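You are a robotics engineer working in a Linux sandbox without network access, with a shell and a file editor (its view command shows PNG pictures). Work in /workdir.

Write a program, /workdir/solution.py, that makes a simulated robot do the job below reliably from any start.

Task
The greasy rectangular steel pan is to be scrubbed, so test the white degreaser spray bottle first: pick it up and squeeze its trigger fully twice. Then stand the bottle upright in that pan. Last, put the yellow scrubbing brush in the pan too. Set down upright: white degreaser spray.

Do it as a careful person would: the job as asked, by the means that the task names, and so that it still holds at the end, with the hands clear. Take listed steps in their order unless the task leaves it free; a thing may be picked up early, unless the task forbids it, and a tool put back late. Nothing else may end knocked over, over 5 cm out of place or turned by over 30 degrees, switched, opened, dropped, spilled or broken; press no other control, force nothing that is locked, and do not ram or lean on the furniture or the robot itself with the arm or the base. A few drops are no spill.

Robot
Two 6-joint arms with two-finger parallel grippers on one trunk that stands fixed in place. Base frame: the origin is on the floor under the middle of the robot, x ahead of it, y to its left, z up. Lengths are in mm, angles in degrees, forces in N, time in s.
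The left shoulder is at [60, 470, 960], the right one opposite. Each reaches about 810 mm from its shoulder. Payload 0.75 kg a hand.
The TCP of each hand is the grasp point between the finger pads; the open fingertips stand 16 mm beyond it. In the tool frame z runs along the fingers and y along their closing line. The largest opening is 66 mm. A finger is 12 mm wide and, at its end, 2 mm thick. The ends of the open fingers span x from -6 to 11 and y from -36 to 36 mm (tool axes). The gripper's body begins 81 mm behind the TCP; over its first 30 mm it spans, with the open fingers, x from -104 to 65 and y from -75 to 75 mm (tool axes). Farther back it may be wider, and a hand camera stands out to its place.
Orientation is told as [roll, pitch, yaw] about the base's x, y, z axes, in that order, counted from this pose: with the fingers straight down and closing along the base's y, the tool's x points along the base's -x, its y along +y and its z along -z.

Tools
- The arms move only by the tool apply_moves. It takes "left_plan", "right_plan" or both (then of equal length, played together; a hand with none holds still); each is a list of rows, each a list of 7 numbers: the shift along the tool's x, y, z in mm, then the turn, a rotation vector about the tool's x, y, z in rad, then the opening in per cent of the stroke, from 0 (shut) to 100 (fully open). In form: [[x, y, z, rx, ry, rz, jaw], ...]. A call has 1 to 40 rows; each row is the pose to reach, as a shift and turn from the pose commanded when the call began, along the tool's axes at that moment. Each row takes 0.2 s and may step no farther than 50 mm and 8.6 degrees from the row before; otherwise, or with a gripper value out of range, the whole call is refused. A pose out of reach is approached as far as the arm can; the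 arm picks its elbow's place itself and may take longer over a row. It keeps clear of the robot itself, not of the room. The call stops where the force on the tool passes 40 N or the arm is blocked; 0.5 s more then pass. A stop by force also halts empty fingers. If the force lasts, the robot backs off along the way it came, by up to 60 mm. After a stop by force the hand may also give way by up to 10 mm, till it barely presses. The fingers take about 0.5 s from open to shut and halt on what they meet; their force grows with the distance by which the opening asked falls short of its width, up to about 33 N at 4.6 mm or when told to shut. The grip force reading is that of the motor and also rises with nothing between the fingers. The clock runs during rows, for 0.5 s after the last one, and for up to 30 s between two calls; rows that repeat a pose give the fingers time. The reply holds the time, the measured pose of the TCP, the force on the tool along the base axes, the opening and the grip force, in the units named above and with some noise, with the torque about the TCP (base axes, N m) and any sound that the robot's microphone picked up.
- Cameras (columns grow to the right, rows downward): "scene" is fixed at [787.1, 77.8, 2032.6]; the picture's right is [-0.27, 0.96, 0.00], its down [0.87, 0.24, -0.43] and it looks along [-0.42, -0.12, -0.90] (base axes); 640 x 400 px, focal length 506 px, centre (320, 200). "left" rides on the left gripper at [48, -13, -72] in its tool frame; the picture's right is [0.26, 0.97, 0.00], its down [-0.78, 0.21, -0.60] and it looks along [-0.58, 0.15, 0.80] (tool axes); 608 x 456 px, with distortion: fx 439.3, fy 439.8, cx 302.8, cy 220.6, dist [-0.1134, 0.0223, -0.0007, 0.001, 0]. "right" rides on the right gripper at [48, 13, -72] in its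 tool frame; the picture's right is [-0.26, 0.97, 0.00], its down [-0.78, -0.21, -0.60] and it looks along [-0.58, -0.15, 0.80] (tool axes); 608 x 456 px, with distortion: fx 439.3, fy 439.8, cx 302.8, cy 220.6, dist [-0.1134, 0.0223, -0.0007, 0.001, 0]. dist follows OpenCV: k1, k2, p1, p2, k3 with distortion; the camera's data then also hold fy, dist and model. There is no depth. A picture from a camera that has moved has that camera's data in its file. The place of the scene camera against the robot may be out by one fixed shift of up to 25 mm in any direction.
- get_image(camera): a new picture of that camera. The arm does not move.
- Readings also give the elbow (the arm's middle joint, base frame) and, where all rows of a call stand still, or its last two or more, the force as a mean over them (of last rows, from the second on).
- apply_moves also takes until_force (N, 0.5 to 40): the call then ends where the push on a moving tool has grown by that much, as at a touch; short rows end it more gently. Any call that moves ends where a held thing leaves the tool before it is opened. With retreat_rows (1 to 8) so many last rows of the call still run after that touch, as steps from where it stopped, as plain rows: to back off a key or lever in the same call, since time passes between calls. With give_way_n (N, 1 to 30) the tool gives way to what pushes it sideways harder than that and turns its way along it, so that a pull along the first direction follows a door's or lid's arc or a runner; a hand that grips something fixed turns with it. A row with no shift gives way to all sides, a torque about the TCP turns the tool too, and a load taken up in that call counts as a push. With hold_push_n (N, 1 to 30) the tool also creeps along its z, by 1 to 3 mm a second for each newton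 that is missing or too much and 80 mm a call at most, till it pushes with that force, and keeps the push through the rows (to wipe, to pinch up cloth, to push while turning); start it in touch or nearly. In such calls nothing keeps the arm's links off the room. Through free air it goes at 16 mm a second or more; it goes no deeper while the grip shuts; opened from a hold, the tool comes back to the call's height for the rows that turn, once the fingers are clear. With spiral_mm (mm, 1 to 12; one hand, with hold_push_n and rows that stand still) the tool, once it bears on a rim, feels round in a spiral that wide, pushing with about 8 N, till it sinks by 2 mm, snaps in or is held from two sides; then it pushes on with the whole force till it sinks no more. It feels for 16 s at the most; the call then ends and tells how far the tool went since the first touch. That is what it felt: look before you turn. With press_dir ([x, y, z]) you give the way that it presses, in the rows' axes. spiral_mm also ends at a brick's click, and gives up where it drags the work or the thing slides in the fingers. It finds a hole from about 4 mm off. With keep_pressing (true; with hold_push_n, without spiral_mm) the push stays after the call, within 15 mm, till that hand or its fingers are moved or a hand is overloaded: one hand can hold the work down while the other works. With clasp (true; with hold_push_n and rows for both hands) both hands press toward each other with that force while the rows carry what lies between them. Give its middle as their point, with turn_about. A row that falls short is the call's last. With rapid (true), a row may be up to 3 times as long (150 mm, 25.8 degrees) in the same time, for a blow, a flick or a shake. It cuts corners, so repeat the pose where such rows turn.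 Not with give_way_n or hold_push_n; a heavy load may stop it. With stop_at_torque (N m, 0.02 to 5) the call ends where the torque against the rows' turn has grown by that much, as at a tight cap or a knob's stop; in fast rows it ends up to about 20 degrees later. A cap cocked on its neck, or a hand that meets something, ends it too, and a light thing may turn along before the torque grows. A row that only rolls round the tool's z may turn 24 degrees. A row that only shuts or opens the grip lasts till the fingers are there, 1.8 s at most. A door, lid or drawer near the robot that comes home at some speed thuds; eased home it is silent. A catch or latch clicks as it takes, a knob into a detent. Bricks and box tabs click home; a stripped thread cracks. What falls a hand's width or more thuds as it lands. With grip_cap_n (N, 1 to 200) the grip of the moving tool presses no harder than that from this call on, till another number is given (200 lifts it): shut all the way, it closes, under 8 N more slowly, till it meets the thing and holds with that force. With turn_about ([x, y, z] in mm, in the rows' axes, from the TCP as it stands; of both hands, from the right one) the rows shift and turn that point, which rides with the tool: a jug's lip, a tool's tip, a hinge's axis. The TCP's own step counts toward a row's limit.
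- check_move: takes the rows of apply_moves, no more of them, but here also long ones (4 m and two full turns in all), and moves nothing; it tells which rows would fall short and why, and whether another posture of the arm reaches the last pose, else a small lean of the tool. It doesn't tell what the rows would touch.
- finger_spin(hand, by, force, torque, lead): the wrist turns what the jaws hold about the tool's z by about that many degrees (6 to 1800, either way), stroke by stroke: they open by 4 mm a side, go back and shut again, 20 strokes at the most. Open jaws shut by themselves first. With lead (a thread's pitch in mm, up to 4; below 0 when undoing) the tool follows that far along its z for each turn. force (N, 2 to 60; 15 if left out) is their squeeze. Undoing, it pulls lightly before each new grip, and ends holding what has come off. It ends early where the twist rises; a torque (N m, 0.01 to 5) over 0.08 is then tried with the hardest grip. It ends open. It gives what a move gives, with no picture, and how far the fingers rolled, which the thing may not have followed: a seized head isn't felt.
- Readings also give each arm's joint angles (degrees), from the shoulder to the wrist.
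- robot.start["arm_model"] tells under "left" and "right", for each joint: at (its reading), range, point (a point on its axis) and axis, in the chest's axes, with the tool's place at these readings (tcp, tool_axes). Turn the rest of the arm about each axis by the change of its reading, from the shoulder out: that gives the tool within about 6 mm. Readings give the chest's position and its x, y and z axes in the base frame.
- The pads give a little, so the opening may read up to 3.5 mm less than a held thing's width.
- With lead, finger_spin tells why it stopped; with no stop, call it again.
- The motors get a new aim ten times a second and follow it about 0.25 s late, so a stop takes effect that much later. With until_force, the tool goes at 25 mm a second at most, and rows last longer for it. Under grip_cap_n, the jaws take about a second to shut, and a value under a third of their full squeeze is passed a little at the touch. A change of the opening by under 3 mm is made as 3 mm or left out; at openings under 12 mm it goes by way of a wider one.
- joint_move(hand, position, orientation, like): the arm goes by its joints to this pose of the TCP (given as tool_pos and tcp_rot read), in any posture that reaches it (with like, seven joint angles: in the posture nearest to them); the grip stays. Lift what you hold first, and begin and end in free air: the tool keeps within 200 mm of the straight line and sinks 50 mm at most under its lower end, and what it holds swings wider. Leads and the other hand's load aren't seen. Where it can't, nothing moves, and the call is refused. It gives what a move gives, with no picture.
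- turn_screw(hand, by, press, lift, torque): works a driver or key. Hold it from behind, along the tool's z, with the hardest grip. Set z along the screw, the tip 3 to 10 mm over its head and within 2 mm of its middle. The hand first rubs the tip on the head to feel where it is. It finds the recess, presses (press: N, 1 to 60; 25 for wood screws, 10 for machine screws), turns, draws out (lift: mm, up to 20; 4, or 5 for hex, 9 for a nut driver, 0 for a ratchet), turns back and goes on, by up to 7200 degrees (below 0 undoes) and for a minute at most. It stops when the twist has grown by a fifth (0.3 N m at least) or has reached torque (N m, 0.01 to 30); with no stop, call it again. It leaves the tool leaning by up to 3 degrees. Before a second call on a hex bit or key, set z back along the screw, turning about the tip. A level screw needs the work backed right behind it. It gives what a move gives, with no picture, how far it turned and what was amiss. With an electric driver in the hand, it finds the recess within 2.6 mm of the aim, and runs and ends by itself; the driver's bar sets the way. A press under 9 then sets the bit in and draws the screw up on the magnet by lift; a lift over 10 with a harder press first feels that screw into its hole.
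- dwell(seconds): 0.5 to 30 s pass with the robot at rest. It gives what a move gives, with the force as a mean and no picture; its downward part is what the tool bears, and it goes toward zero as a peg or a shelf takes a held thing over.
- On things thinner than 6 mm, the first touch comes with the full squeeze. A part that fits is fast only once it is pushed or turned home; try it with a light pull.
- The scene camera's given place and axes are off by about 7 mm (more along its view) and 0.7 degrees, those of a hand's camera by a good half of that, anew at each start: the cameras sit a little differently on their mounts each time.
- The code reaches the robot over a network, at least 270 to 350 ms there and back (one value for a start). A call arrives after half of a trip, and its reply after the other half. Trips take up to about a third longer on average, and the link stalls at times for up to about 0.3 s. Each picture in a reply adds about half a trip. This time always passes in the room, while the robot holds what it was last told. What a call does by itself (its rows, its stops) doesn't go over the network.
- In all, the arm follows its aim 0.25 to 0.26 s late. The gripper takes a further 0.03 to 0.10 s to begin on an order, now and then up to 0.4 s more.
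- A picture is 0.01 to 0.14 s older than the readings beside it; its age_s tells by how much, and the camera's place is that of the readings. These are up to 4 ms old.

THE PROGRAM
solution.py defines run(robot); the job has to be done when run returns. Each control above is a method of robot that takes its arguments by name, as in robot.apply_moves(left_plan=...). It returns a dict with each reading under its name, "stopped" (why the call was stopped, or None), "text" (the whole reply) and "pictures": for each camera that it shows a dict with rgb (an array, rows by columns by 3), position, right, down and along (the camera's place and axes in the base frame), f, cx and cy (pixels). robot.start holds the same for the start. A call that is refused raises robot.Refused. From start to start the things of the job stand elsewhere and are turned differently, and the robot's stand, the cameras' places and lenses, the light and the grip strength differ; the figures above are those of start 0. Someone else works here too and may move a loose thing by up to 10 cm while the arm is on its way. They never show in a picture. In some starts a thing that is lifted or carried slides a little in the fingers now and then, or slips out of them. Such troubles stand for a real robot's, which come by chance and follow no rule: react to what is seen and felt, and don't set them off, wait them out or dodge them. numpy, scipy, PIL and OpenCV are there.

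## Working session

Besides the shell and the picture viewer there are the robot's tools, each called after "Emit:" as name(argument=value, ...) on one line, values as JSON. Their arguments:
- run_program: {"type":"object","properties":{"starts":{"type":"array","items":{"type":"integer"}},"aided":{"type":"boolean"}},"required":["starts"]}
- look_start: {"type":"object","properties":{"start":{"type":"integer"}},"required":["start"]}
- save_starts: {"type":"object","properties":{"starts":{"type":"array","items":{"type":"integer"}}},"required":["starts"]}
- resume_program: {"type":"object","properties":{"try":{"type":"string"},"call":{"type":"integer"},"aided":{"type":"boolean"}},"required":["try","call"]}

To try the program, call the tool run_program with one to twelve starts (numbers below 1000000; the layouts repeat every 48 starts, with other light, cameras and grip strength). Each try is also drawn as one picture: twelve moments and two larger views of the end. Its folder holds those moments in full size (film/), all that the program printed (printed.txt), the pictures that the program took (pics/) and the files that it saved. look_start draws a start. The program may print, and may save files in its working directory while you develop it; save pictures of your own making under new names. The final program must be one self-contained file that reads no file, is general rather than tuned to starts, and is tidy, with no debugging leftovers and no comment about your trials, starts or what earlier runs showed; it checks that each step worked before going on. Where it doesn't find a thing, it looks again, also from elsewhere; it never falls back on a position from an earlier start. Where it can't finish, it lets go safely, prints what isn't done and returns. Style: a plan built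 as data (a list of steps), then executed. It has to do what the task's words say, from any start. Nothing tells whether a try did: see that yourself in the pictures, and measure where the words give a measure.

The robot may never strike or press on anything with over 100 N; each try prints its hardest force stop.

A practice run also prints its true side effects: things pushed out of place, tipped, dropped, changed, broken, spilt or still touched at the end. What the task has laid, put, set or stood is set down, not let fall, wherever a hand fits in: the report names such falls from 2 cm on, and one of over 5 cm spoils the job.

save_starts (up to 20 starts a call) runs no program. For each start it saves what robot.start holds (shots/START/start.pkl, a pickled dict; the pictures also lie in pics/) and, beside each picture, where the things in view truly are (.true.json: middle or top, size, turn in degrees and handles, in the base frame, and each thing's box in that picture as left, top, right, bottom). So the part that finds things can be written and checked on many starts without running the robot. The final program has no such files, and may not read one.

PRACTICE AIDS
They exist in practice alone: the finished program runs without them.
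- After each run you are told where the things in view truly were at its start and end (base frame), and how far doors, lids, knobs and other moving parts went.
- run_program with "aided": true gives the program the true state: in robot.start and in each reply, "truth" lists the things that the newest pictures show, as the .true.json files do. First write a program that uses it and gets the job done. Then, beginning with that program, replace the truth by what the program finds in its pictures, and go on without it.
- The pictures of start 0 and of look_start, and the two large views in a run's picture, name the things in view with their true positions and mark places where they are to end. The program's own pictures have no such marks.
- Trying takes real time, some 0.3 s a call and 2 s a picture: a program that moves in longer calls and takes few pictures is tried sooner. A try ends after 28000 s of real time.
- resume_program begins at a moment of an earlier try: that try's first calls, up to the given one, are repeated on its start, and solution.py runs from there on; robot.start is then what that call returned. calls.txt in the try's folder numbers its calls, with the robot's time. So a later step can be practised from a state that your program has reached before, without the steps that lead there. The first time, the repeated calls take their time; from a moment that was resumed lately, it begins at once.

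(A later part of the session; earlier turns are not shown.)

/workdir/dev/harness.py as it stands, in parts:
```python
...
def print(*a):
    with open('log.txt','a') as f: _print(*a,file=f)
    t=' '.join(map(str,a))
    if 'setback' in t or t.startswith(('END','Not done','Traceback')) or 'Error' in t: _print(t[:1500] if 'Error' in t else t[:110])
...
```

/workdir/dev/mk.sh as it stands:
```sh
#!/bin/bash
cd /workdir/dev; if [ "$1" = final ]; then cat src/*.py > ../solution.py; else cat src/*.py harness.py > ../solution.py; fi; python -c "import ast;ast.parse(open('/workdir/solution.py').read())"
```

```bash
cd /workdir/dev; cat src/h_plans.py
```

```text
# ---------------------------------------------------------------- choosing grips and places
# Every choice is the cheapest of a set of candidates; the cost grows as an arm nears its limits
# or a gap gets narrow, and is infinite where it can't be done.

WAIST, HOLD_DIP = 209.0, -8.0
BRUSH_DIPS = (88, 74, 60, 48)
HELD_DIPS = (116, 102, *BRUSH_DIPS, 34, 20)     # a brush may pivot in the fingers
LIFT, OVER_RIM = 60.0, PAN_HEIGHT + 36
BOTTLE_GIRTH = ((150, 195, 215, 235, 320, 350), (42, 22, 22, 55, 55, 0))     # heights, and its reach there
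FREE_COUNTER = (-520.0, 330.0)      # from right to left; farther left are the sink and its things
SECOND_PICK = 3.0       # the cost of setting a thing down on the way to take it anew


def over(value, limit, scale):
    return (max(0.0, value - limit) / scale) ** 2


def tightness(gap, roomy, least):
    return np.inf if gap < least else over(-gap, -roomy, 0.4 * (roomy - least))


def easiest_posture(hand, pose):
    """The posture with the least roll; fingers that point upward never have the wrist rolled over."""
    usable = [p for p in postures(hand, pose, 8) if pose[2, 2] < 0 or p[4] < 0 or abs(p[3]) < 45]
    return min(usable, key=lambda p: abs(p[3]) + 0.3 * abs(p[5]), default=None)


def strain(hand, pose):
    span = stretch(hand, pose)
    posture = easiest_posture(hand, pose) if span < 600 else None
    if posture is None:
        return np.inf
    roll, bend, hand_roll = np.abs(posture[3:])
    return (over(span, 530, 45) + over(span, 565, 12) + over(span, 577, 5) + over(-span, -300, 50)
            + over(posture[0], 75, 12) + over(roll, 45, 60) + over(hand_roll, 100, 50)
            + over(bend, 85 if posture[4] > 0 else 55, 35) + over(-bend, -18, 7.5))


def laden_strain(hand, pose):
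    """With the bottle, the friction in a nearly straight arm reads as a force near the robot's limit."""
    return over(stretch(hand, pose), 548, 12)


def waist_grip(bearing):
    """The tool's pose in the bottle's frame when it holds the waist of the neck."""
    return tool_pose((0, 0, WAIST), bearing, HOLD_DIP) @ pose_of((0, 0, 4))


def grip_bearing(grip):
    return int(wrap(10 * round(heading(grip[:3, 2]) / 10)))


def waist_approach(grip):
    ahead = unit(grip[:3, 2] * (1, 1, 0))
    return [shifted(grip, -gap * ahead) for gap in (135, 80, 45, 0)]


def handle_grip(end, dip):
    """The tool's pose in the brush's frame when it holds the middle of the handle."""
    return tool_pose((-5, 0, 70), end, dip)


def handle_approach(grip):
    return [grip @ pose_of((35, 0, -105)), grip @ pose_of((8, 0, -55)), grip]


def trigger_pose(side, yaw, across, depth, lower=0.0):
    """The tool's pose in the bottle's frame with one finger before the trigger and one behind the collar.

    `yaw` turns the fingers from square toward the bottle's back, `across` is the offset of their middle
    toward the trigger, and `depth` is how far their tips are past the bottle's axis."""
    return tool_pose((0, 0, 247), -side * (90 + yaw), 18) @ pose_of((lower - 2.7, side * across, depth - 16.6))


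def trigger_approach(side):
    """Trigger and collar together fill the open fingers, so the fingers go in aslant."""
    return [trigger_pose(side, 42, *place)
            for place in ((16, -125, 22), (16, -80, 6), (16, -48), (14.5, -20), (11.5, 7))]


def trigger_seat(side, turned_back=0):
    return trigger_pose(side, 10 + turned_back, 14, 11)


APPROACH = {"bottle": waist_approach, "brush": handle_approach}


def in_reach(hand, name, tool, step=3, most_stretch=594):
    """A pose of the tool; with the brush, it leans outward by up to three steps where it needs more reach."""
    outward = unit((tool[:3, 3] - shoulder(hand)) * (1, 1, 0))
    for lean in range(0, 4 * step, step) if name == "brush" else (0,):
        pose = turned(tool, turn_matrix(np.radians(lean) * np.cross(outward, UP)), tool[:3, 3])
        pose = shifted(pose, 1.3 * lean * UP)
        if stretch(hand, pose) < most_stretch:
            break
    return pose


def over_rim(hand, name, goal):
    """The tool's pose above a goal with the thing over the pan's rim."""
    return in_reach(hand, name, shifted(goal, OVER_RIM * UP), 8, 578)


def short_of(hand, tool):
    """A pose a little nearer the shoulder, from which all corrections lead outward."""
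    return shifted(tool, -12 * unit((tool[:3, 3] - shoulder(hand)) * (1, 1, 0)))


def anywhere(pose):
    return True


class Planner:
    """Choices for one hand, given where things stand now."""

    def __init__(self, room, hand):
        self.room, self.hand = room, hand
        self.floor = COUNTER + room.bias(hand)[2]
        self.unseen = Obstacles(room.unseen(hand))

    @cached_property
    def pan(self):
        return self.room.pose("pan", self.hand)

    @cache
    def around(self, name, *without):
        """What is in the way of handling a thing; by the brush's turn the bottle has left the counter."""
        gone = () if self.room.in_pan("bottle") else ("bottle",)
        return Obstacles(self.room.solids(self.hand, ("arm", name, *gone, *without)))

    def bearings(self, place, widest):
        radial = 10 * round(heading(place - shoulder(self.hand)) / 10)
        return range(radial - widest, radial + widest + 1, 10)

    def effort(self, tool):
        """The cost of a pose of the tool, raised for each time that it has ended badly."""
        shunned = self.room.rig.arms[self.hand].shunned
        times = sum(distance(tool, pose) < 40 and angle_between(tool, pose) < 15 for pose in shunned)
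        return strain(self.hand, tool) + 3 * times

    def handling(self, tools, least, name, *without):
        """The cost of taking the hand through some poses at a thing, no nearer than `least` to anything else."""
        cost = max(self.effort(tool) for tool in tools)
        if cost == np.inf:
            return cost
        around, cloud = self.around(name, *without), NARROW_CLOUD if name == "brush" else HAND_CLOUD
        gap = min(around.arm_gap(self.hand, easiest_posture(self.hand, tool), cloud) for tool in tools)
        doubt = min(self.unseen.gap(cloud, tool) for tool in tools)
        return cost + over(-gap, -28, 9) + min(over(-doubt, -15, 15), 8) if gap > least else np.inf

    def taking(self, name, pose, grip):
        stages = APPROACH[name](grip)
        cost = self.handling([pose @ stages[0], pose @ stages[-1]], -4 if name == "brush" else 6, name)
        above = over_rim(self.hand, name, pose @ grip)
        return max(cost, strain(self.hand, above)) + (name == "bottle") * laden_strain(self.hand, above)

    def putting(self, name, pose, grip, *without):
        above = over_rim(self.hand, name, pose @ grip)
        cost = self.handling([pose @ grip, above], 6, name, *without)
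        if cost == np.inf or name == "bottle" and easiest_posture(self.hand, pose @ waist_approach(grip)[1]) is None:
            return np.inf
        cost += (name == "bottle") * laden_strain(self.hand, above)
        return cost + min(over(-self.unseen.gap(CLOUD[name], shifted(pose, LIFT * UP)), -10, 15), 8)

    # -- where to hold the bottle for the other hand

    @cached_property
    def stations(self):
        """(cost, place) of the places for the bottle's foot, low over the counter or else over the rim."""
        found = []
        for x, y in itertools.product((330, 380, 430), range(-200, 251, 50)):
            below = self.around("bottle", "counter").gap(CLOUD["bottle"][:56], standing(x, y, self.floor, 0))
            outside = (np.abs(apply(inverse(self.pan), (x, y, 0))[:2]) > PAN_MOUTH).any()
            if below > 25 and outside:
                found.append((0.0, (x, y, self.floor + LIFT)))
            found.append((1.0 if below > 10 else 2.0, (x, y, self.floor + OVER_RIM)))
        return found

    @cache
    def holding_at(self, place, bearing):
        """(cost, the shoulder's angle, the largest one to come from) for holding the bottle at a station."""
        tool = standing(*place, 0) @ waist_grip(bearing)
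        cost = self.effort(tool) + laden_strain(self.hand, tool)
        if cost == np.inf:
            return cost, 0, 0
        posture = easiest_posture(self.hand, tool)
        return cost, int(np.ceil(posture[1])), farthest_lean(self.hand, posture)

    @cache
    def squeezing_at(self, place, yaw):
        """(cost, side) for the other hand to work the trigger of a bottle that is held like this."""
        bottle, hand = standing(*place, yaw), OTHER[self.hand]
        side = 1 if apply(inverse(bottle), shoulder(hand))[1] > 0 else -1
        stages = trigger_approach(side)
        return max(strain(hand, bottle @ tool) for tool in (stages[0], stages[-1], trigger_seat(side))), side

    @staticmethod
    @cache
    def crowding(held_at, side):
        """The cost of the two hands' nearness to each other, and of a holding finger under the trigger's tip."""
        holder = Obstacles([(GRIPPER_SOLID + finger_solid(32), waist_grip(held_at))])
        gap = min(holder.gap(HAND_CLOUD, tool) for tool in (trigger_approach(side)[-1], trigger_seat(side)))
        return np.inf if gap < 2.5 else over(-gap, -9, 4) + 2 * (95 < abs(held_at) < 165)

    # -- where to put things

    def counter_places(self, depths=(320, 350, 390, 440, 490)):
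        places = [np.array([x, y, self.floor]) for x in depths for y in range(-310, 121, 30)]
        return [place for place in places if not self.room.over_pan(place - self.room.bias(self.hand), PAN_OUTSIDE)]

    def spot_below(self, load):
        """The pose of a held thing if it were set straight down, on the counter or in the pan."""
        inside = self.room.over_pan(load[:3, 3] - self.room.bias(self.hand), PAN_BOTTOM)
        return standing(*load[:2, 3], self.floor + PAN_FLOOR * inside, yaw_of(load))

    def within_swing(self, arm):
        """The spots that a held thing gets over if only the waist and the wrist turn, which they always can."""
        load, wrist = arm.load_pose, forward(self.hand, arm.posture)[2]
        return [self.spot_below(turned(turned(load, spin("z", turn), wrist), spin("z", swing), shoulder(self.hand)))
                for swing in range(-45, 46, 3) for turn in range(-90, 91, 18)]

    def counter_options(self, arm):
        """(cost, pose) for setting a held thing down on the counter, cheapest first; a swing's spots come last."""
        name, grip = arm.held, arm.grip

        def ranked(poses):
            options = [(cost + self.putting(name, pose, grip), pose) for pose in poses
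                       if pose[2, 3] == self.floor and (cost := self.room_for(name, pose)) < np.inf]
            return sorted((option for option in options if option[0] < np.inf), key=lambda option: option[0])

        poses = [standing(*place, bearing - heading(grip[:3, 2]))
                 for place in self.counter_places(range(320, 611, 40))[::2]
                 for bearing in self.bearings(place, 80)[::2]]
        if name == "bottle":
            poses = [pose for pose in poses if self.comes_from(arm.lean, shifted(pose @ grip, LIFT * UP))]
        yield from ranked(poses + [self.spot_below(arm.load_pose)])
        yield from ranked(self.within_swing(arm))

    def pan_options(self, arm):
        """(cost, pose) for standing the held bottle in the empty pan, cheapest first."""
        held_at = heading(arm.grip[:3, 2])
        options = [(cost, standing(*place, bearing - held_at))
                   for cost, place, bearing, farthest in self.bottle_places if arm.lean <= farthest]
        for pose in self.within_swing(arm):
            margin = (PAN_BOTTOM - BOTTLE_RADIUS - np.abs((inverse(self.pan) @ pose)[:2, 3])).min()
            if margin > 8:
                options.append((2 + tightness(margin, 24, 0) + self.putting("bottle", pose, arm.grip), pose))
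        return sorted((option for option in options if option[0] < np.inf), key=lambda option: option[0])

    def comes_from(self, lean, tool):
        """Whether the arm with the bottle gets to a pose from where its shoulder has this angle."""
        posture = easiest_posture(self.hand, tool)
        return posture is not None and (lean <= posture[1] or lean <= farthest_lean(self.hand, posture))

    @cached_property
    def bottle_places(self):
        """(cost, place, bearing, the largest shoulder angle to come from) in the empty pan, cheapest first."""
        found = []
        for margin, x, y in itertools.product((24, 12), (-1, -0.5, 0, 0.5, 1), (-1, 0, 1)):
            place = apply(self.pan, (*(PAN_BOTTOM - BOTTLE_RADIUS - margin) * (x, y), PAN_FLOOR))
            for bearing in self.bearings(place, 80)[::2] if abs(x) == 1 or y else ():
                pose, grip = standing(*place, 0), waist_grip(bearing)
                cost = self.putting("bottle", pose, grip) + tightness(margin, 24, 0)
                if cost < np.inf:
                    above = over_rim(self.hand, "bottle", pose @ grip)
                    posture = easiest_posture(self.hand, short_of(self.hand, above))
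                    if posture is not None:
                        found.append((cost, tuple(place), bearing, farthest_lean(self.hand, posture)))
        return sorted(found)

    def room_for(self, name, pose):
        """The cost of a place on the counter by its nearness to the other things and to the front edge."""
        if not FREE_COUNTER[0] < pose[1, 3] < FREE_COUNTER[1]:
            return np.inf
        foot = CLOUD[name][CLOUD[name][:, 2] <= PAN_HEIGHT]
        gap = min(self.around(name, "counter").gap(foot, shifted(pose, up * UP)) for up in (0, LIFT))
        return tightness(gap, 35, 12) + over(-apply(pose, foot)[:, 0].min(), -280, 20)

    @cache
    def brush_places(self, dip):
        """(cost, the brush's pose, the points swept on the way down) in the empty pan, cheapest first."""
        found, grip = [], handle_grip(0, dip)
        cloud = np.concatenate([apply(inverse(grip), CLOUD["brush"]), NARROW_CLOUD])
        for yaw in range(0, 360, 15):
            spare = PAN_BOTTOM - np.abs(CLOUD["brush"] @ spin("z", yaw).T).max(0)[:2]
            for margin, x, y in itertools.product((22, 10), (-1, 0, 1), (-1, 0, 1)):
                aside = np.maximum(spare - margin, 0) * (x, y)
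                pose = self.pan @ standing(*aside, PAN_FLOOR, yaw)
                ahead = abs(wrap(yaw_of(pose) - heading(pose[:3, 3] - shoulder(self.hand))))
                if (x or y) and ahead < (125 if dip > 80 else 80) and stretch(self.hand, pose @ grip) < 590:
                    cost = self.putting("brush", pose, grip, "bottle") + tightness(min(spare - abs(aside)), 22, 0)
                    if cost < np.inf:
                        above = over_rim(self.hand, "brush", pose @ grip)
                        way = (blend(pose @ grip, above, share) for share in (0, 0.5, 1))
                        found.append((cost, pose, np.concatenate([apply(tool, cloud) for tool in way])))
        return sorted(found, key=lambda place: place[0])

    def brush_place(self, foot, dip):
        """(cost, the brush's pose) of the best place beside a bottle with this foot, for a grip at end 0."""
        best = (np.inf, None)
        for cost, pose, swept in self.brush_places(dip):
            if cost >= best[0]:
                break
            gap = (np.hypot(*(swept - foot)[:, :2].T) - np.interp(swept[:, 2] - foot[2], *BOTTLE_GIRTH)).min()
            best = min(best, (cost + tightness(gap, 32, 8), pose), key=lambda b: b[0])
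        return best

    @cache
    def brush_grip(self, dip):
        """(cost, grip) for taking the brush from where it lies."""
        return self.brush_grip_at(self.room.pose("brush", self.hand), dip)

    def brush_grip_at(self, pose, dip):
        return min(((self.taking("brush", pose, handle_grip(end, dip)), handle_grip(end, dip)) for end in (0, 180)),
                   key=lambda option: option[0])


class Choices:
    """Choices that weigh both hands and the steps still to come."""

    def __init__(self, room):
        self.room = room
        self.planners = {hand: Planner(room, hand) for hand in SIDE}

    def for_other(self, hand, pose):
        """A pose by one hand's readings, told by the other's."""
        return shifted(pose, self.room.bias(OTHER[hand]) - self.room.bias(hand))

    @cache
    def brush_stop(self, hand, dip, next_dip):
        """(cost, pose) for laying the brush on the counter, held at end 0, for the other hand to take."""
        giver, taker, best = self.planners[hand], self.planners[OTHER[hand]], (np.inf, None)
        for place in giver.counter_places():
            between = heading(place - shoulder(hand)) + SIDE[hand] * np.array([0, 20, 40, 60, 80, -20])
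            for yaw in 15 * np.round(between / 15):
                pose = standing(*place, yaw)
                handed = self.for_other(hand, pose)
                if (stretch(hand, pose @ handle_grip(0, dip)) < 590
                        and min(stretch(taker.hand, handed @ handle_grip(end, next_dip)) for end in (0, 180)) < 590):
                    cost = giver.room_for("brush", pose)
                    if cost < best[0]:
                        cost += giver.putting("brush", pose, handle_grip(0, dip))
                    if cost < best[0]:
                        best = min(best, (cost + taker.brush_grip_at(handed, next_dip)[0], pose), key=lambda b: b[0])
        return best

    @cache
    def brush_fetch(self, hand, dip):
        """(cost, the hand that takes it first, that grip) for getting the brush into a hand at this dip."""
        if "brush" not in self.room.poses:
            return 0.0, hand, None
        cost, grip = self.planners[hand].brush_grip(dip)
        best = (cost, hand, grip)
        for first_dip in BRUSH_DIPS[:3]:
            cost, grip = self.planners[OTHER[hand]].brush_grip(first_dip)
            if cost + SECOND_PICK < best[0]:
                cost += SECOND_PICK + self.brush_stop(OTHER[hand], first_dip, dip)[0]
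                best = min(best, (cost, OTHER[hand], grip), key=lambda b: b[0])
        return best

    def brush_use(self, hand, dip, foot):
        """(cost, pose, whether in the pan) of where to lay a brush that is held at end 0: in the pan, or on the way."""
        cost, pose = self.planners[hand].brush_place(foot + self.room.bias(hand), dip)
        best = (cost, pose, True)
        for next_dip in BRUSH_DIPS:
            cost = SECOND_PICK + self.planners[OTHER[hand]].brush_place(foot + self.room.bias(OTHER[hand]), next_dip)[0]
            if cost < best[0]:
                stop_cost, pose = self.brush_stop(hand, dip, next_dip)
                best = min(best, (cost + stop_cost, pose, False), key=lambda b: b[0])
        return best

    @cache
    def brush_way(self, x, y):
        """(cost, the hand that puts it, its dip) for getting the brush into the pan beside the bottle's foot."""
        foot = np.array([x, y, COUNTER + PAN_FLOOR])
        options = sorted((planner.brush_place(foot + self.room.bias(hand), dip)[0], hand, dip)
                         for hand, planner in self.planners.items() for dip in BRUSH_DIPS)
        best = (np.inf, None, None)
        for cost, hand, dip in options:
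            if cost < best[0]:
                best = min(best, (cost + self.brush_fetch(hand, dip)[0], hand, dip), key=lambda b: b[0])
        return best

    # `lean` is the shoulder's angle of the arm that has the bottle, rounded up, and `passable` tells
    # whether it finds a way to a pose of the bottle; for later steps that is taken for granted.

    def with_brush_room(self, hand, options, passable=anywhere):
        """The cheapest (cost, pose) of some for the bottle in the pan, with the brush's way in counted too."""
        best = (np.inf, None)
        for cost, pose in options:
            if cost < best[0]:
                cost += min(self.brush_way(*np.round(pose[:3, 3] - self.room.bias(hand))[:2])[0], 30)
                if cost < best[0] and passable(pose):
                    best = (cost, pose)
        return best

    @cache
    def bottle_place(self, hand, lean=-90):
        """The cost of standing the bottle in the pan and laying the brush beside it."""
        options = [(cost, pose_of(place)) for cost, place, _, most in self.planners[hand].bottle_places if lean <= most]
        return self.with_brush_room(hand, options)[0]

    @cached_property
    def least_place(self):
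        return min(self.bottle_place(hand) for hand in SIDE)

    @cache
    def station(self, hand, lean, held_at, passable=anywhere):
        """(cost with the steps after it, the bottle's pose, the side to come from) for squeezing."""
        planner, best = self.planners[hand], (np.inf, None, None)
        for least, place in planner.stations:
            for bearing in planner.bearings(place, 80):
                cost, next_lean, farthest = planner.holding_at(place, bearing)
                if least + cost + self.least_place < best[0] and lean <= farthest:
                    yaw = wrap(bearing - held_at)
                    squeezing, side = planner.squeezing_at(place, yaw)
                    cost += least + squeezing + planner.crowding(held_at, side)
                    if cost + self.least_place < best[0]:
                        cost += min(self.bottle_place(hand, next_lean), self.cost_anew(next_lean))
                        if cost < best[0] and passable(pose := standing(*place, yaw)):
                            best = (cost, pose, side)
        return best

    def cost_anew(self, lean):
        """About what is still to be done with the bottle costs if it is first set down and taken anew."""
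        return 2.5 * SECOND_PICK + self.least_place + over(lean, 25, 12)

    def bottle_grip(self, poses, squeeze, reluctance=0.0):
        """(cost, hand, grip) for taking the bottle, given its pose by each hand's readings."""
        options = []
        for hand, pose in poses.items():
            for bearing in self.planners[hand].bearings(pose[:3, 3], 60):
                grip = waist_grip(grip_bearing(waist_grip(bearing - yaw_of(pose))))
                options.append((self.planners[hand].taking("bottle", pose, grip), hand, grip))
        best = (np.inf, None, None)
        for cost, hand, grip in sorted(options, key=lambda option: option[0]):
            if cost + self.least_place < best[0]:
                lean = int(np.ceil(easiest_posture(hand, poses[hand] @ grip)[1] + 2))
                use = self.station(hand, lean, grip_bearing(grip))[0] if squeeze else self.bottle_place(hand, lean)
                cost += min(use, self.cost_anew(lean) + reluctance)
                best = min(best, (cost, hand, grip), key=lambda b: b[0])
        return best

    def bottle_stop(self, arm, squeeze, passable):
        """(cost, pose) for standing the held bottle on the counter so that it is best taken anew."""
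        best = (np.inf, None)
        for rank, (cost, pose) in enumerate(self.planners[arm.hand].counter_options(arm)):
            if best[0] < np.inf and (rank > 60 or cost + SECOND_PICK + self.least_place + 1 > best[0]):
                break
            poses = {arm.hand: pose, OTHER[arm.hand]: self.for_other(arm.hand, pose)}
            cost += SECOND_PICK + self.bottle_grip(poses, squeeze, 10)[0]
            if cost < best[0] and passable(pose):
                best = (cost, pose)
        return best
```

```bash
cd /workdir/dev; cat harness.py; cat rp.py; sed -n 75,102p ../runs/055_start9006/calls.txt; ls ../runs/055_start9006/pics | sed -n 1,200p | tr '\n' ' ' | cut -c1-1500
```

```text
# ======== dev harness ========
import pickle as _pk, time as _time, traceback as _tb, functools as _ft
np.set_printoptions(suppress=True,precision=1,linewidth=220)
_N={'pan':'steam pan','bottle':'white degreaser spray','brush':'scrubbing brush'}
class _D: truth={}; n=0; calls=0; job=None; trig=None; fresh=set()
def tilt_of(pose): return np.degrees(np.arccos(np.clip(pose[2, 2], -1, 1)))
_print=print
def print(*a):
    with open('log.txt','a') as f: _print(*a,file=f)
    t=' '.join(map(str,a))
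    if 'setback' in t or t.startswith(('END','Not done','Traceback')) or 'Error' in t: _print(t[:1500] if 'Error' in t else t[:110])
def _tp(t):
    if 'degreaser' in t['name']:
        return standing(*t['centre'][:2],t['foot_top_z'][0],t['yaw']+180)@pose_of((-6.5,0,0))
    return standing(*t['centre'][:2],t['foot_top_z'][0],t['yaw'])
def _ts(name):
    t=_D.truth.get(_N[name])
    if not t: return '?'
    P=_tp(t); s=f"true {P[:3,3]} yaw {yaw_of(P):.0f} tilt {t.get('tilt')}"
    if name!='pan' and _N['pan'] in _D.truth:
        L=inverse(_tp(_D.truth[_N['pan']]))@P
        if (abs(L[:2,3])<PAN_OUTSIDE).all(): s+=f" inpan {L[:3,3]}"
    return s
def _take(rep):
    tr=rep.get('truth')
    if tr:
        for t in (tr['things'] if isinstance(tr,dict) else tr): _D.truth[t['name']]=t
def _log(*a): print(f"   [{_D.calls} t{_D.job.rig.readings.get('time_s',0):.0f}]",*a)
_call=Rig.call
def _c(self,name,**k):
    real=self.robot
    class P:
        Refused=real.Refused
        def __getattr__(s,n):
            def f(**kk):
                
                try: rep=getattr(real,n)(**kk)
                except real.Refused as e: _log("REFUSED",n,str(e)[:300],np.round(kk.get('like',0))); raise
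                _D.calls+=1; _take(rep)
                with open('calls.pkl','ab') as fh: _pk.dump((_D.calls,n,kk,{a:b for a,b in rep.items() if a not in('pictures','truth','arm_model')},{h:(a.held,a.lead,a.sense) for h,a in self.arms.items()}),fh)
                extra=[l for l in rep["text"].split("\n") if l.strip() and not l.startswith(("left_","right_","chest","time","left joints","right joints","truth","pictures","taken","stops so far"))]
                if extra: _log("TEXT",n,[e[:160] for e in extra])
                return rep
            return f
    self.robot=P()
    try: return _call(self,name,**k)
    finally: self.robot=real
Rig.call=_c
_pic=Rig.picture
def _p(self,cam):
    p=_pic(self,cam); _D.n+=1; room=_D.job.room
    q=dict(p); q['rgb']=cv2.imencode('.png',np.asarray(p['rgb'],np.uint8))[1]
    _D.rec={"pic":q,"cam":cam,"call":_D.calls,"read":{k:v for k,v in self.readings.items() if k not in("pictures","arm_model")},"truth":dict(_D.truth),
      "mount":{h:a.mount for h,a in self.arms.items()},"held":{h:(a.held,a.grip) for h,a in self.arms.items()},"poses":dict(room.poses),"biases":dict(room.biases),"camera_error":room.camera_error,"fits":[]}
    _D.recname=f"rec{_D.n:02d}_{cam}.pkl"; _save(); return p
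def _save(): _pk.dump(_D.rec,open(_D.recname,'wb'))
Rig.picture=_p
_fn=find_near; _D.found=[]
def find_near(view,look,expected,*a,**k):
    s=_fn(view,look,expected,*a,**k); _D.found.append(s); return s
_sg=Room.sight
def _s(room,arm,name,expected,*a):
    _D.found=[]; p=_sg(room,arm,name,expected,*a); look=LOOK[name]
    _D.rec['fits'].append((name,expected,p,a)); _save()
    s=next((s for s in _D.found if s and s.pose is p),surest(_D.found))
    if s is None: _log(f"#{_D.n} {name} none")
    else:
        L=inverse(s.pose)@arm.pose
        _log(f"#{_D.n} {_D.rec['cam'][0]} {name} sc {s.score:.2f} seen {s.seen:.2f} col {s.colour:.2f} d",apply(s.pose,look.middle)-apply(expected,look.middle),f"dyaw {wrap(yaw_of(s.pose)-yaw_of(expected)):.0f} tilt {tilt_of(s.pose):.1f} tcp",L[:3,3])
    return p
Room.sight=_s
_tpull=trigger_pull
def trigger_pull(view,pose,side):
    _D.found=[]; a=_tpull(view,pose,side); _print('PULL',a[0],round(a[1]),[x.opening for x in _D.job.rig.arms.values()],_D.truth.get('degreaser trigger',{}).get('now')); _log('PULL',a[0],round(a[1]),round(max([s.score for s in _D.found if s]+[0]),2),'widths',[x.opening for x in _D.job.rig.arms.values()],'trigger',_D.truth.get('degreaser trigger',{}).get('now'),_peek('bottle')); return a
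def _wrap(cls,name,after,before=None):
    f=getattr(cls,name)
    def g(self,*a,**k):
        if before: before(self,*a,**k)
        r=f(self,*a,**k); after(self,r,*a,**k); return r
    setattr(cls,name,g)
def _surv(room,r,*a,**k):
    out=[]
    for n in SOLID:
        t=_D.truth.get(_N[n])
        if n in room.poses: out.append(f"{n} {room.poses[n][:3,3].round()} {yaw_of(room.poses[n]):.0f}"+(f" err {(room.poses[n]-_tp(t))[:2,3]}" if t else ""))
        elif not room.rig.holding(n): out.append(n+" MISSING")
    _log(f"#{_D.n} survey",*out)
_wrap(Room,'survey',_surv)
_wrap(Room,'check_over_pan',lambda room,h,arm:_log("over pan",h and f"sc {h.score:.2f} seen {h.seen:.2f}","bias",room.bias(arm.hand),"believed",(inverse(room.poses['pan'])@room.scene_pose(arm.held))[:3,3],_ts(arm.held)))
def _peek(name):
    if AIDED_PEEK and _D.truth: _D.job.rig.picture('scene'); return _ts(name)
    return ''
_wrap(Skills,'pick',lambda sk,r,arm,name,grip:_log("picked",arm.hand,name,"open",arm.opening,"grip",arm.grip[:3,3],"bias",sk.room.bias(arm.hand),_peek(name)),lambda sk,arm,name,grip:_log("pick",arm.hand,name,f"bearing {heading(grip[:3,2]):.0f} dip {-np.degrees(np.arcsin(grip[2,2])):.0f}"))
_wrap(Skills,'touch_down',lambda sk,r,arm,goal:_log(f"touch {r:.1f} xy",(arm.pose-goal)[:2,3],"open",arm.opening,_peek(arm.held)))
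_wrap(Skills,'carry',lambda sk,r,arm,goal:_log("carried to",arm.load_pose[:3,3],f"yaw {yaw_of(arm.load_pose):.0f} err {distance(arm.pose,goal):.1f} open",arm.opening,"q",arm.posture.round()))
def _jaw(arm,r,opening,rows=2):
    if opening==0 and _D.job.rig.other(arm).held=='bottle':
        _log("SHUT",arm.opening,_peek('bottle'),"trigger",_D.truth.get('degreaser trigger',{}).get('now'))
_wrap(Arm,'set_jaw',_jaw)
def _ms(name):
    f=getattr(Skills,name)
    def g(arm):
        G=arm.grip; r=f(arm)
        if arm.grip is not G:
            _log('SLIDE',arm.held,'grip',arm.grip[:3,3],'turn',round(angle_between(G,arm.grip)),'open',arm.opening,_peek(arm.held)); _print('slide',arm.held,round((arm.grip-G)[2,3]),round(angle_between(G,arm.grip)))
        elif arm.held=='brush': _log('brushlook',_D.n)
        return r
    setattr(Skills,name,staticmethod(g))
_ms('measure_slide'); _ms('measure_pivot')
_wrap(Arm,'calibrate',lambda arm,r,p:r<0.7 and print("   calibrate",arm.hand,round(r,2)))
_wrap(Skills,'legs_to',lambda sk,r,arm,*a:len(r)>1 and _log("route",arm.hand,len(r),"legs"))
_rep=reported
@contextmanager
def reported(setbacks=None):
    with _rep(setbacks):
        try: yield
        except Setback: raise
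        except Exception: print(_tb.format_exc()[-1200:]); raise
_ji=Job.__init__
def _i(self,robot): _D.job=self; _take(robot.start); _ji(self,robot)
Job.__init__=_i
_run=run
def run(robot):
    try: _run(robot)
    except Exception: print(_tb.format_exc()[-1500:])
    print("END calls",_D.calls,"pics",_D.n,"t",_D.job.rig.readings.get('time_s'),"cpu",round(_time.process_time()))
AIDED_PEEK=True
# helpers for tries without harness
from ld import *
import json
from PIL import Image
np.set_printoptions(suppress=True,precision=1,linewidth=200)
def pic(d,n):
    f=glob.glob(f'/workdir/runs/{d}/pics/{n:03d}_*.png' if isinstance(n,int) else f'/workdir/runs/{d}/pics/{n}.png')[0]
    p=json.load(open(f[:-4]+'.json')); p['rgb']=np.array(Image.open(f).convert('RGB')); p['cam']=f[:-4].split('_')[-1]
    if p['cam']!='scene' and 'f' not in p: p['f']=p['fx']
    return p
75 199.3 s apply_moves
76 199.7 s get_image
77 204.6 s apply_moves
78 213.6 s apply_moves
79 220.8 s apply_moves
80 221.2 s get_image
81 225.6 s apply_moves
82 227.3 s joint_move
83 229.0 s joint_move
84 230.7 s joint_move
85 232.3 s joint_move
86 232.7 s get_image
87 233.4 s get_image
88 246.8 s apply_moves
89 255.7 s apply_moves
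90 259.4 s apply_moves
91 261.2 s apply_moves
92 261.7 s get_image
93 262.5 s get_image
94 271.8 s apply_moves
95 275.5 s apply_moves
96 283.2 s apply_moves
97 289.1 s apply_moves
98 289.6 s get_image
99 294.8 s apply_moves
100 295.2 s get_image
101 296.1 s get_image
102 297.2 s get_image
000_left.json 000_left.png 000_right.json 000_right.png 000_scene.json 000_scene.png 007_scene.json 007_scene.png 012_scene.json 012_scene.png 013_right.json 013_right.png 015_right.json 015_right.png 016_scene.json 016_scene.png 022_scene.json 022_scene.png 029_right.json 029_right.png 032_right.json 032_right.png 035_right.json 035_right.png 038_right.json 038_right.png 042_right.json 042_right.png 048_right.json 048_right.png 050_right.json 050_right.png 056_left.json 056_left.png 059_left.json 059_left.png 061_left.json 061_left.png 064_left.json 064_left.png 066_left.json 066_left.png 067_right.json 067_right.png 070_left.json 070_left.png 077_left.json 077_left.png 083_left.json 083_left.png 084_right.json 084_right.png 087_left.json 087_left.png 089_left.json 089_left.png 096_left.json 096_left.png 101_left.json 101_left.png 108_scene.json 108_scene.png 109_right.json 109_right.png 116_right.json 116_right.png 117_scene.json 117_scene.png 123_scene.json 123_scene.png 125_scene.json 125_scene.png 126_scene.json 126_scene.png 127_right.json 127_right.png 128_scene.json 128_scene.png 129_scene.json 129_scene.png 130_right.json 130_right.png 131_scene.json 131_scene.png 132_scene.json 132_scene.png 133_right.json 133_right.png 134_scene.json 134_scene.png 135_scene.json 135_scene.png 136_right.json 136_right.png 137_scene.json 137_scene.png 138_scene.json 138_scene.png 139_right.json 139_right.png 140_scene.json 140_scene.png 141_scene.json 141_scene.png 142_right.json 142
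```

```bash
cd /workdir/dev; cp ../solution.py /tmp/final1.py; cat > ../solution.py <<'E'
def run(robot):
    s=robot.start
    print({k:v for k,v in s.items() if k.startswith('right') or k=='time_s'})
    print(s.get('text'))
E
echo ok
```

```text
ok
```

Emit:
resume_program(try="055_start9006", call=99, aided=true)

```text
start 9006: the program ran to its end; ended at 295 s after 0 calls; force stops 0; side effects: degreaser is still touched; picture: runs/056_start9006/film.png
truly, at the start (base frame, mm): white degreaser spray middle [597.0, -184.0, 1010.0], turned -33.0 degrees; degreaser trigger middle [568.0, -166.0, 1120.0], turned to -0.0 degrees (shut 0.0, open 22.0); gastro pan top [428.0, 98.0, 859.0], turned 82.0 degrees; scrubbing brush middle [451.0, -401.0, 897.0], turned 68.0 degrees; steam pan middle [428.0, 98.0, 905.0], turned 82.0 degrees; sponge middle [700.0, 505.0, 871.0]
truly, at the end (base frame, mm): white degreaser spray middle [395.0, 183.0, 1130.0], turned 12.0 degrees; degreaser trigger middle [370.0, 190.0, 1242.0], turned to -0.0 degrees (shut 0.0, open 22.0); gastro pan top [428.0, 98.0, 859.0], turned 82.0 degrees; scrubbing brush middle [451.0, -401.0, 897.0], turned 68.0 degrees; steam pan middle [428.0, 98.0, 905.0], turned 82.0 degrees
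truly, parts that move: degreaser trigger turns from 0 (shut) to 22 (open) degrees: -0 at the start, -0 to 22 on the way, -0 at the end; dish soap pump slides from 0 (shut) to 20 (open) mm: -0 at the start, -0 to -0 on the way, -0 at the end; utensil drawer slides from 0 (shut) to 400 (open) mm: 0 at the start, 0 to 0 on the way, 0 at the end
{'time_s': 294.8, 'right_tool_pos': [428.4, 197.0, 1178.0], 'right_tcp_rot': [8.1, -88.1, 51.6], 'right_wrist_force': [-1.2, -1.0, -12.3], 'right_torque': [0.52, -0.36, -0.02], 'right_opening': 30.4, 'right_grasp_force': 33.2, 'right_joint angles': [61.6, 55.0, 0.0, 15.3, -5.0, 21.7, 4.9], 'right_elbow': [193.1, -224.0, 1083.2], 'right hand out of reach, approached as far as the arm can': 'row 19 (row 19: the arm is stretched; short by 3.0 mm and 1.0 degrees)', "right joints allow a turn about the tool's z of": [170.0, -180.0]}
time_s: 294.8
left_tool_pos: [202.7, 589.6, 1205.3]
left_tcp_rot: [0.0, -27.4, 39.9]
left_wrist_force: [0.1, 0.0, 0.8]
left_torque: [0.0, 0.01, 0.02]
left_opening: 66.0
left_grasp_force: 0.1
left_joint angles: [-40.1, -42.5, 0.0, 99.9, 0.1, 95.2, -0.2]
left_elbow: [-61.1, 368.0, 1221.2]
right_tool_pos: [428.4, 197.0, 1178.0]
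right_tcp_rot: [8.1, -88.1, 51.6]
right_wrist_force: [-1.2, -1.0, -12.3]
right_torque: [0.52, -0.36, -0.02]
right_opening: 30.4
right_grasp_force: 33.2
right_joint angles: [61.6, 55.0, 0.0, 15.3, -5.0, 21.7, 4.9]
right_elbow: [193.1, -224.0, 1083.2]
right hand out of reach, approached as far as the arm can: row 19 (row 19: the arm is stretched; short by 3.0 mm and 1.0 degrees)
right joints allow a turn about the tool's z of: [170.0, -180.0]
chest position: [0.1, 0.1, 960.0]
chest axes: [[1.0, 0.0, -0.0001], [0.0, 1.0, -0.0001], [0.0001, 0.0001, 1.0]]
```

```bash
cd /workdir/dev; ./mk.sh; echo "AIDED_PEEK=False" >> ../solution.py; tail -2 ../solution.py
```

```text
AIDED_PEEK=True
AIDED_PEEK=False
```

Emit:
run_program(starts=[9006], aided=true)

```text
start 9006: the program ran to its end; ended at 442 s after 178 calls; force stops 1, the hardest at 40 N; side effects: none; picture: runs/057_start9006/film.png
truly, at the start (base frame, mm): white degreaser spray middle [597.0, -184.0, 1010.0], turned -33.0 degrees; degreaser trigger middle [568.0, -166.0, 1120.0], turned to -0.0 degrees (shut 0.0, open 22.0); gastro pan top [428.0, 98.0, 859.0], turned 82.0 degrees; scrubbing brush middle [451.0, -401.0, 897.0], turned 68.0 degrees; steam pan middle [428.0, 98.0, 905.0], turned 82.0 degrees; sponge middle [700.0, 505.0, 871.0]
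truly, at the end (base frame, mm): white degreaser spray middle [464.0, 138.0, 1014.0], turned -7.0 degrees; degreaser trigger middle [430.0, 142.0, 1124.0], turned to -0.0 degrees (shut 0.0, open 22.0); gastro pan top [428.0, 98.0, 859.0], turned 82.0 degrees; scrubbing brush middle [416.0, 29.0, 901.0], turned 8.0 degrees; steam pan middle [428.0, 98.0, 905.0], turned 82.0 degrees
truly, parts that move: degreaser trigger turns from 0 (shut) to 22 (open) degrees: -0 at the start, -0 to 22 on the way, -0 at the end; dish soap pump slides from 0 (shut) to 20 (open) mm: -0 at the start, -0 to -0 on the way, -0 at the end; utensil drawer slides from 0 (shut) to 400 (open) mm: 0 at the start, 0 to 0 on the way, 0 at the end
PULL 22 1 [49.0, 31.9] 22.0
PULL 20 2 [49.6, 31.9] 22.0
  setback: a move was stopped: stopped in row 40 (right hand): the force on the tool passed its limit at 40 N 
slide bottle 4 0
END calls 178 pics 49 t 441.5 cpu 55
```

```bash
cd /workdir/runs/057_start9006; grep -n "" log.txt | sed -n 30,90p | cut -c1-260; diff <(cut -d' ' -f1,4 calls.txt) <(cut -d' ' -f1,4 ../055_start9006/calls.txt) | head -10; sed -n 85,102p calls.txt
```

```text
30:squeeze the trigger fully again
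31:   [69 t170] #24 l bottle sc 0.72 seen 0.46 col 1.00 d [-0.5  0.  -0. ] dyaw 0 tilt 5.0 tcp [ 15.3   2.7 253.8]
32:   [72 t186] TEXT apply_moves ['heard: click']
33:   [72 t188] SHUT 50.5  trigger 22.0
34:   [74 t191] PULL 20 2 0.58 widths [49.6, 31.9] trigger 22.0 
35:   [78 t212] #26 l bottle sc 0.75 seen 0.56 col 1.00 d [-3.9  1.7 -0.5] dyaw 3 tilt 3.6 tcp [ 23.8 -15.5 258.1]
36:stand the bottle upright in the pan
37:   [84 t224] #27 survey brush [ 483. -397.  855.] 68 err [32.2  3.9] pan [456.  98. 855.] 83 err [28.5  0.3]
38:   [85 t224] route right 2 legs
39:   [88 t244] TEXT apply_moves ['stopped in row 40 (right hand): the force on the tool passed its limit at 40 N (the readings are from after the stop); the commanded pose is now the measured on']
40:  setback: a move was stopped: stopped in row 40 (right hand): the force on the tool passed its limit at 40 N (the readings are from after the stop); the commanded pose is now the measured one
41:   [89 t254] #29 survey brush [ 483. -397.  855.] 68 err [32.3  3.9] pan [456.  98. 855.] 83 err [28.5  0.3]
42:stand the bottle upright in the pan
43:   [90 t254] #30 survey brush [ 483. -397.  855.] 68 err [32.3  3.9] pan [456.  98. 855.] 83 err [28.5  0.3]
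44:   [91 t254] SLIDE bottle grip [ -4.3  -7.6 213.1] turn 0 open 31.0 
45:   [92 t258] route right 4 legs
46:   [100 t289] carried to [480.3 103.4 985.1] yaw 170 err 1.1 open 31.3 q [ 55.  35.  54.  56.  -7. -57.]
47:   [101 t289] #33 survey brush [ 484. -397.  855.] 68 err [32.5  3.8] pan [456.  98. 855.] 83 err [28.5  0.3]
48:   [101 t289] over pan sc 0.88 seen 0.39 bias [-26.5  -9.8 -10.3] believed [ 21.  -48.1 140.4] true [471.4 109.  988. ] yaw 171 tilt 3 inpan [ 16.9 -41.5 133. ]
49:   [103 t294] #34 survey brush [ 483. -397.  855.] 68 err [32.4  3.8] pan [456.  98. 855.] 83 err [28.5  0.3]
50:   [103 t294] over pan sc 0.54 seen 0.36 bias [-26.5  -9.8 -10.3] believed [ 33.2 -38.  140.6] true [465.4 120.9 987. ] yaw 170 tilt 2 inpan [ 27.9 -33.9 132. ]
51:   [115 t319] touch 3.8 xy [ 0.2 -0.7] open 31.0 
52:   [124 t336] #36 survey bottle [498. 137. 859.] 172 err [27.3 -0.7] brush [ 483. -397.  855.] 68 err [32.4  3.9] pan [456.  98. 855.] 83 err [28.5  0.3]
53:pick up the brush
54:   [124 t336] pick right brush bearing 0 dip 60
55:   [127 t341] #37 survey bottle [498. 137. 859.] 174 err [27.2 -0.1] brush [ 484. -397.  855.] 68 err [32.5  3.8] pan [456.  98. 855.] 83 err [28.5  0.3]
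56:   [128 t341] #38 r brush sc 0.91 seen 0.79 col 1.00 d [-4.8 16.1 18.6] dyaw 1 tilt 4.2 tcp [-97.8  -5.  131.4]
57:   [130 t345] #39 r brush sc 0.88 seen 0.66 col 1.00 d [ 0.1  3.5 -3. ] dyaw 1 tilt 3.3 tcp [-88.1   3.4 147.3]
58:   [131 t345] #40 survey bottle [498. 137. 859.] 174 err [27.1  0.1] brush [ 484. -397.  855.] 68 err [32.6  4.1] pan [456.  98. 855.] 83 err [28.5  0.3]
59:   [133 t350] #41 r brush sc 0.84 seen 0.48 col 0.96 d [ 0.  -6.6 -0.8] dyaw -0 tilt 4.0 tcp [-33.    4.1 114.3]
60:   [135 t354] #42 r brush sc 0.79 seen 0.45 col 0.93 d [ 2.  -3.9 -1.4] dyaw 0 tilt 4.4 tcp [-1.   2.5 74.4]
61:   [139 t360] brushlook 43
62:   [141 t366] brushlook 44
63:   [141 t366] picked right brush open 20.8 grip [-4.6  2.7 67.1] bias [-29.2  -0.8   3.1] 
64:put the brush in the pan
65:   [141 t366] route right 2 legs
66:   [146 t382] brushlook 45
67:   [146 t382] carried to [ 423.5   35.5 1006.9] yaw 7 err 2.5 open 20.1 q [ 63.  34.  47. -28.  70.  60.]
68:   [147 t382] #46 survey bottle [498. 137. 859.] 174 err [27.2  0.1] pan [456.  98. 855.] 83 err [28.5  0.3]
69:   [147 t382] over pan sc 0.80 seen 0.44 bias [-16.1 -15.    3.1] believed [-49.5  10.7 148.8] true [412.  45. 999.] yaw 6 tilt 16 inpan [-54.7   8.5 144. ]
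70:   [150 t388] #47 survey bottle [498. 137. 859.] 174 err [27.2  0.1] pan [456.  98. 855.] 83 err [28.5  0.3]
71:   [150 t388] over pan sc 0.77 seen 0.44 bias [-16.8 -14.2   3.1] believed [-64.7  -6.4 149.6] true [ 426.   30. 1001.] yaw 7 tilt 16 inpan [-67.6  -7.5 146. ]
72:   [153 t392] brushlook 48
73:   [168 t422] touch -16.3 xy [-1.2  1.3] open 20.1 
74:take the hands clear and look the work over
75:   [178 t442] #49 survey bottle [498. 137. 859.] 175 err [27.2  0.1] brush [444.  30. 859.] 9 err [28.4  0.7] pan [456.  98. 855.] 83 err [28.5  0.3]
76:The job is done.
77:END calls 178 pics 49 t 441.5 cpu 55
32,33c32,33
< 32 apply_moves
< 33 get_image
---
> 32 get_image
> 33 apply_moves
39,40c39,40
< 39 apply_moves
< 40 get_image
---
85 224.8 s get_image
86 235.3 s apply_moves
87 244.5 s apply_moves
88 253.9 s apply_moves
89 254.4 s get_image
90 255.0 s get_image
91 255.6 s get_image
92 257.9 s apply_moves
93 271.2 s apply_moves
94 272.7 s apply_moves
95 275.0 s apply_moves
96 279.1 s apply_moves
97 285.1 s apply_moves
98 287.0 s apply_moves
99 289.0 s apply_moves
100 289.4 s get_image
101 290.2 s get_image
102 293.6 s apply_moves
```

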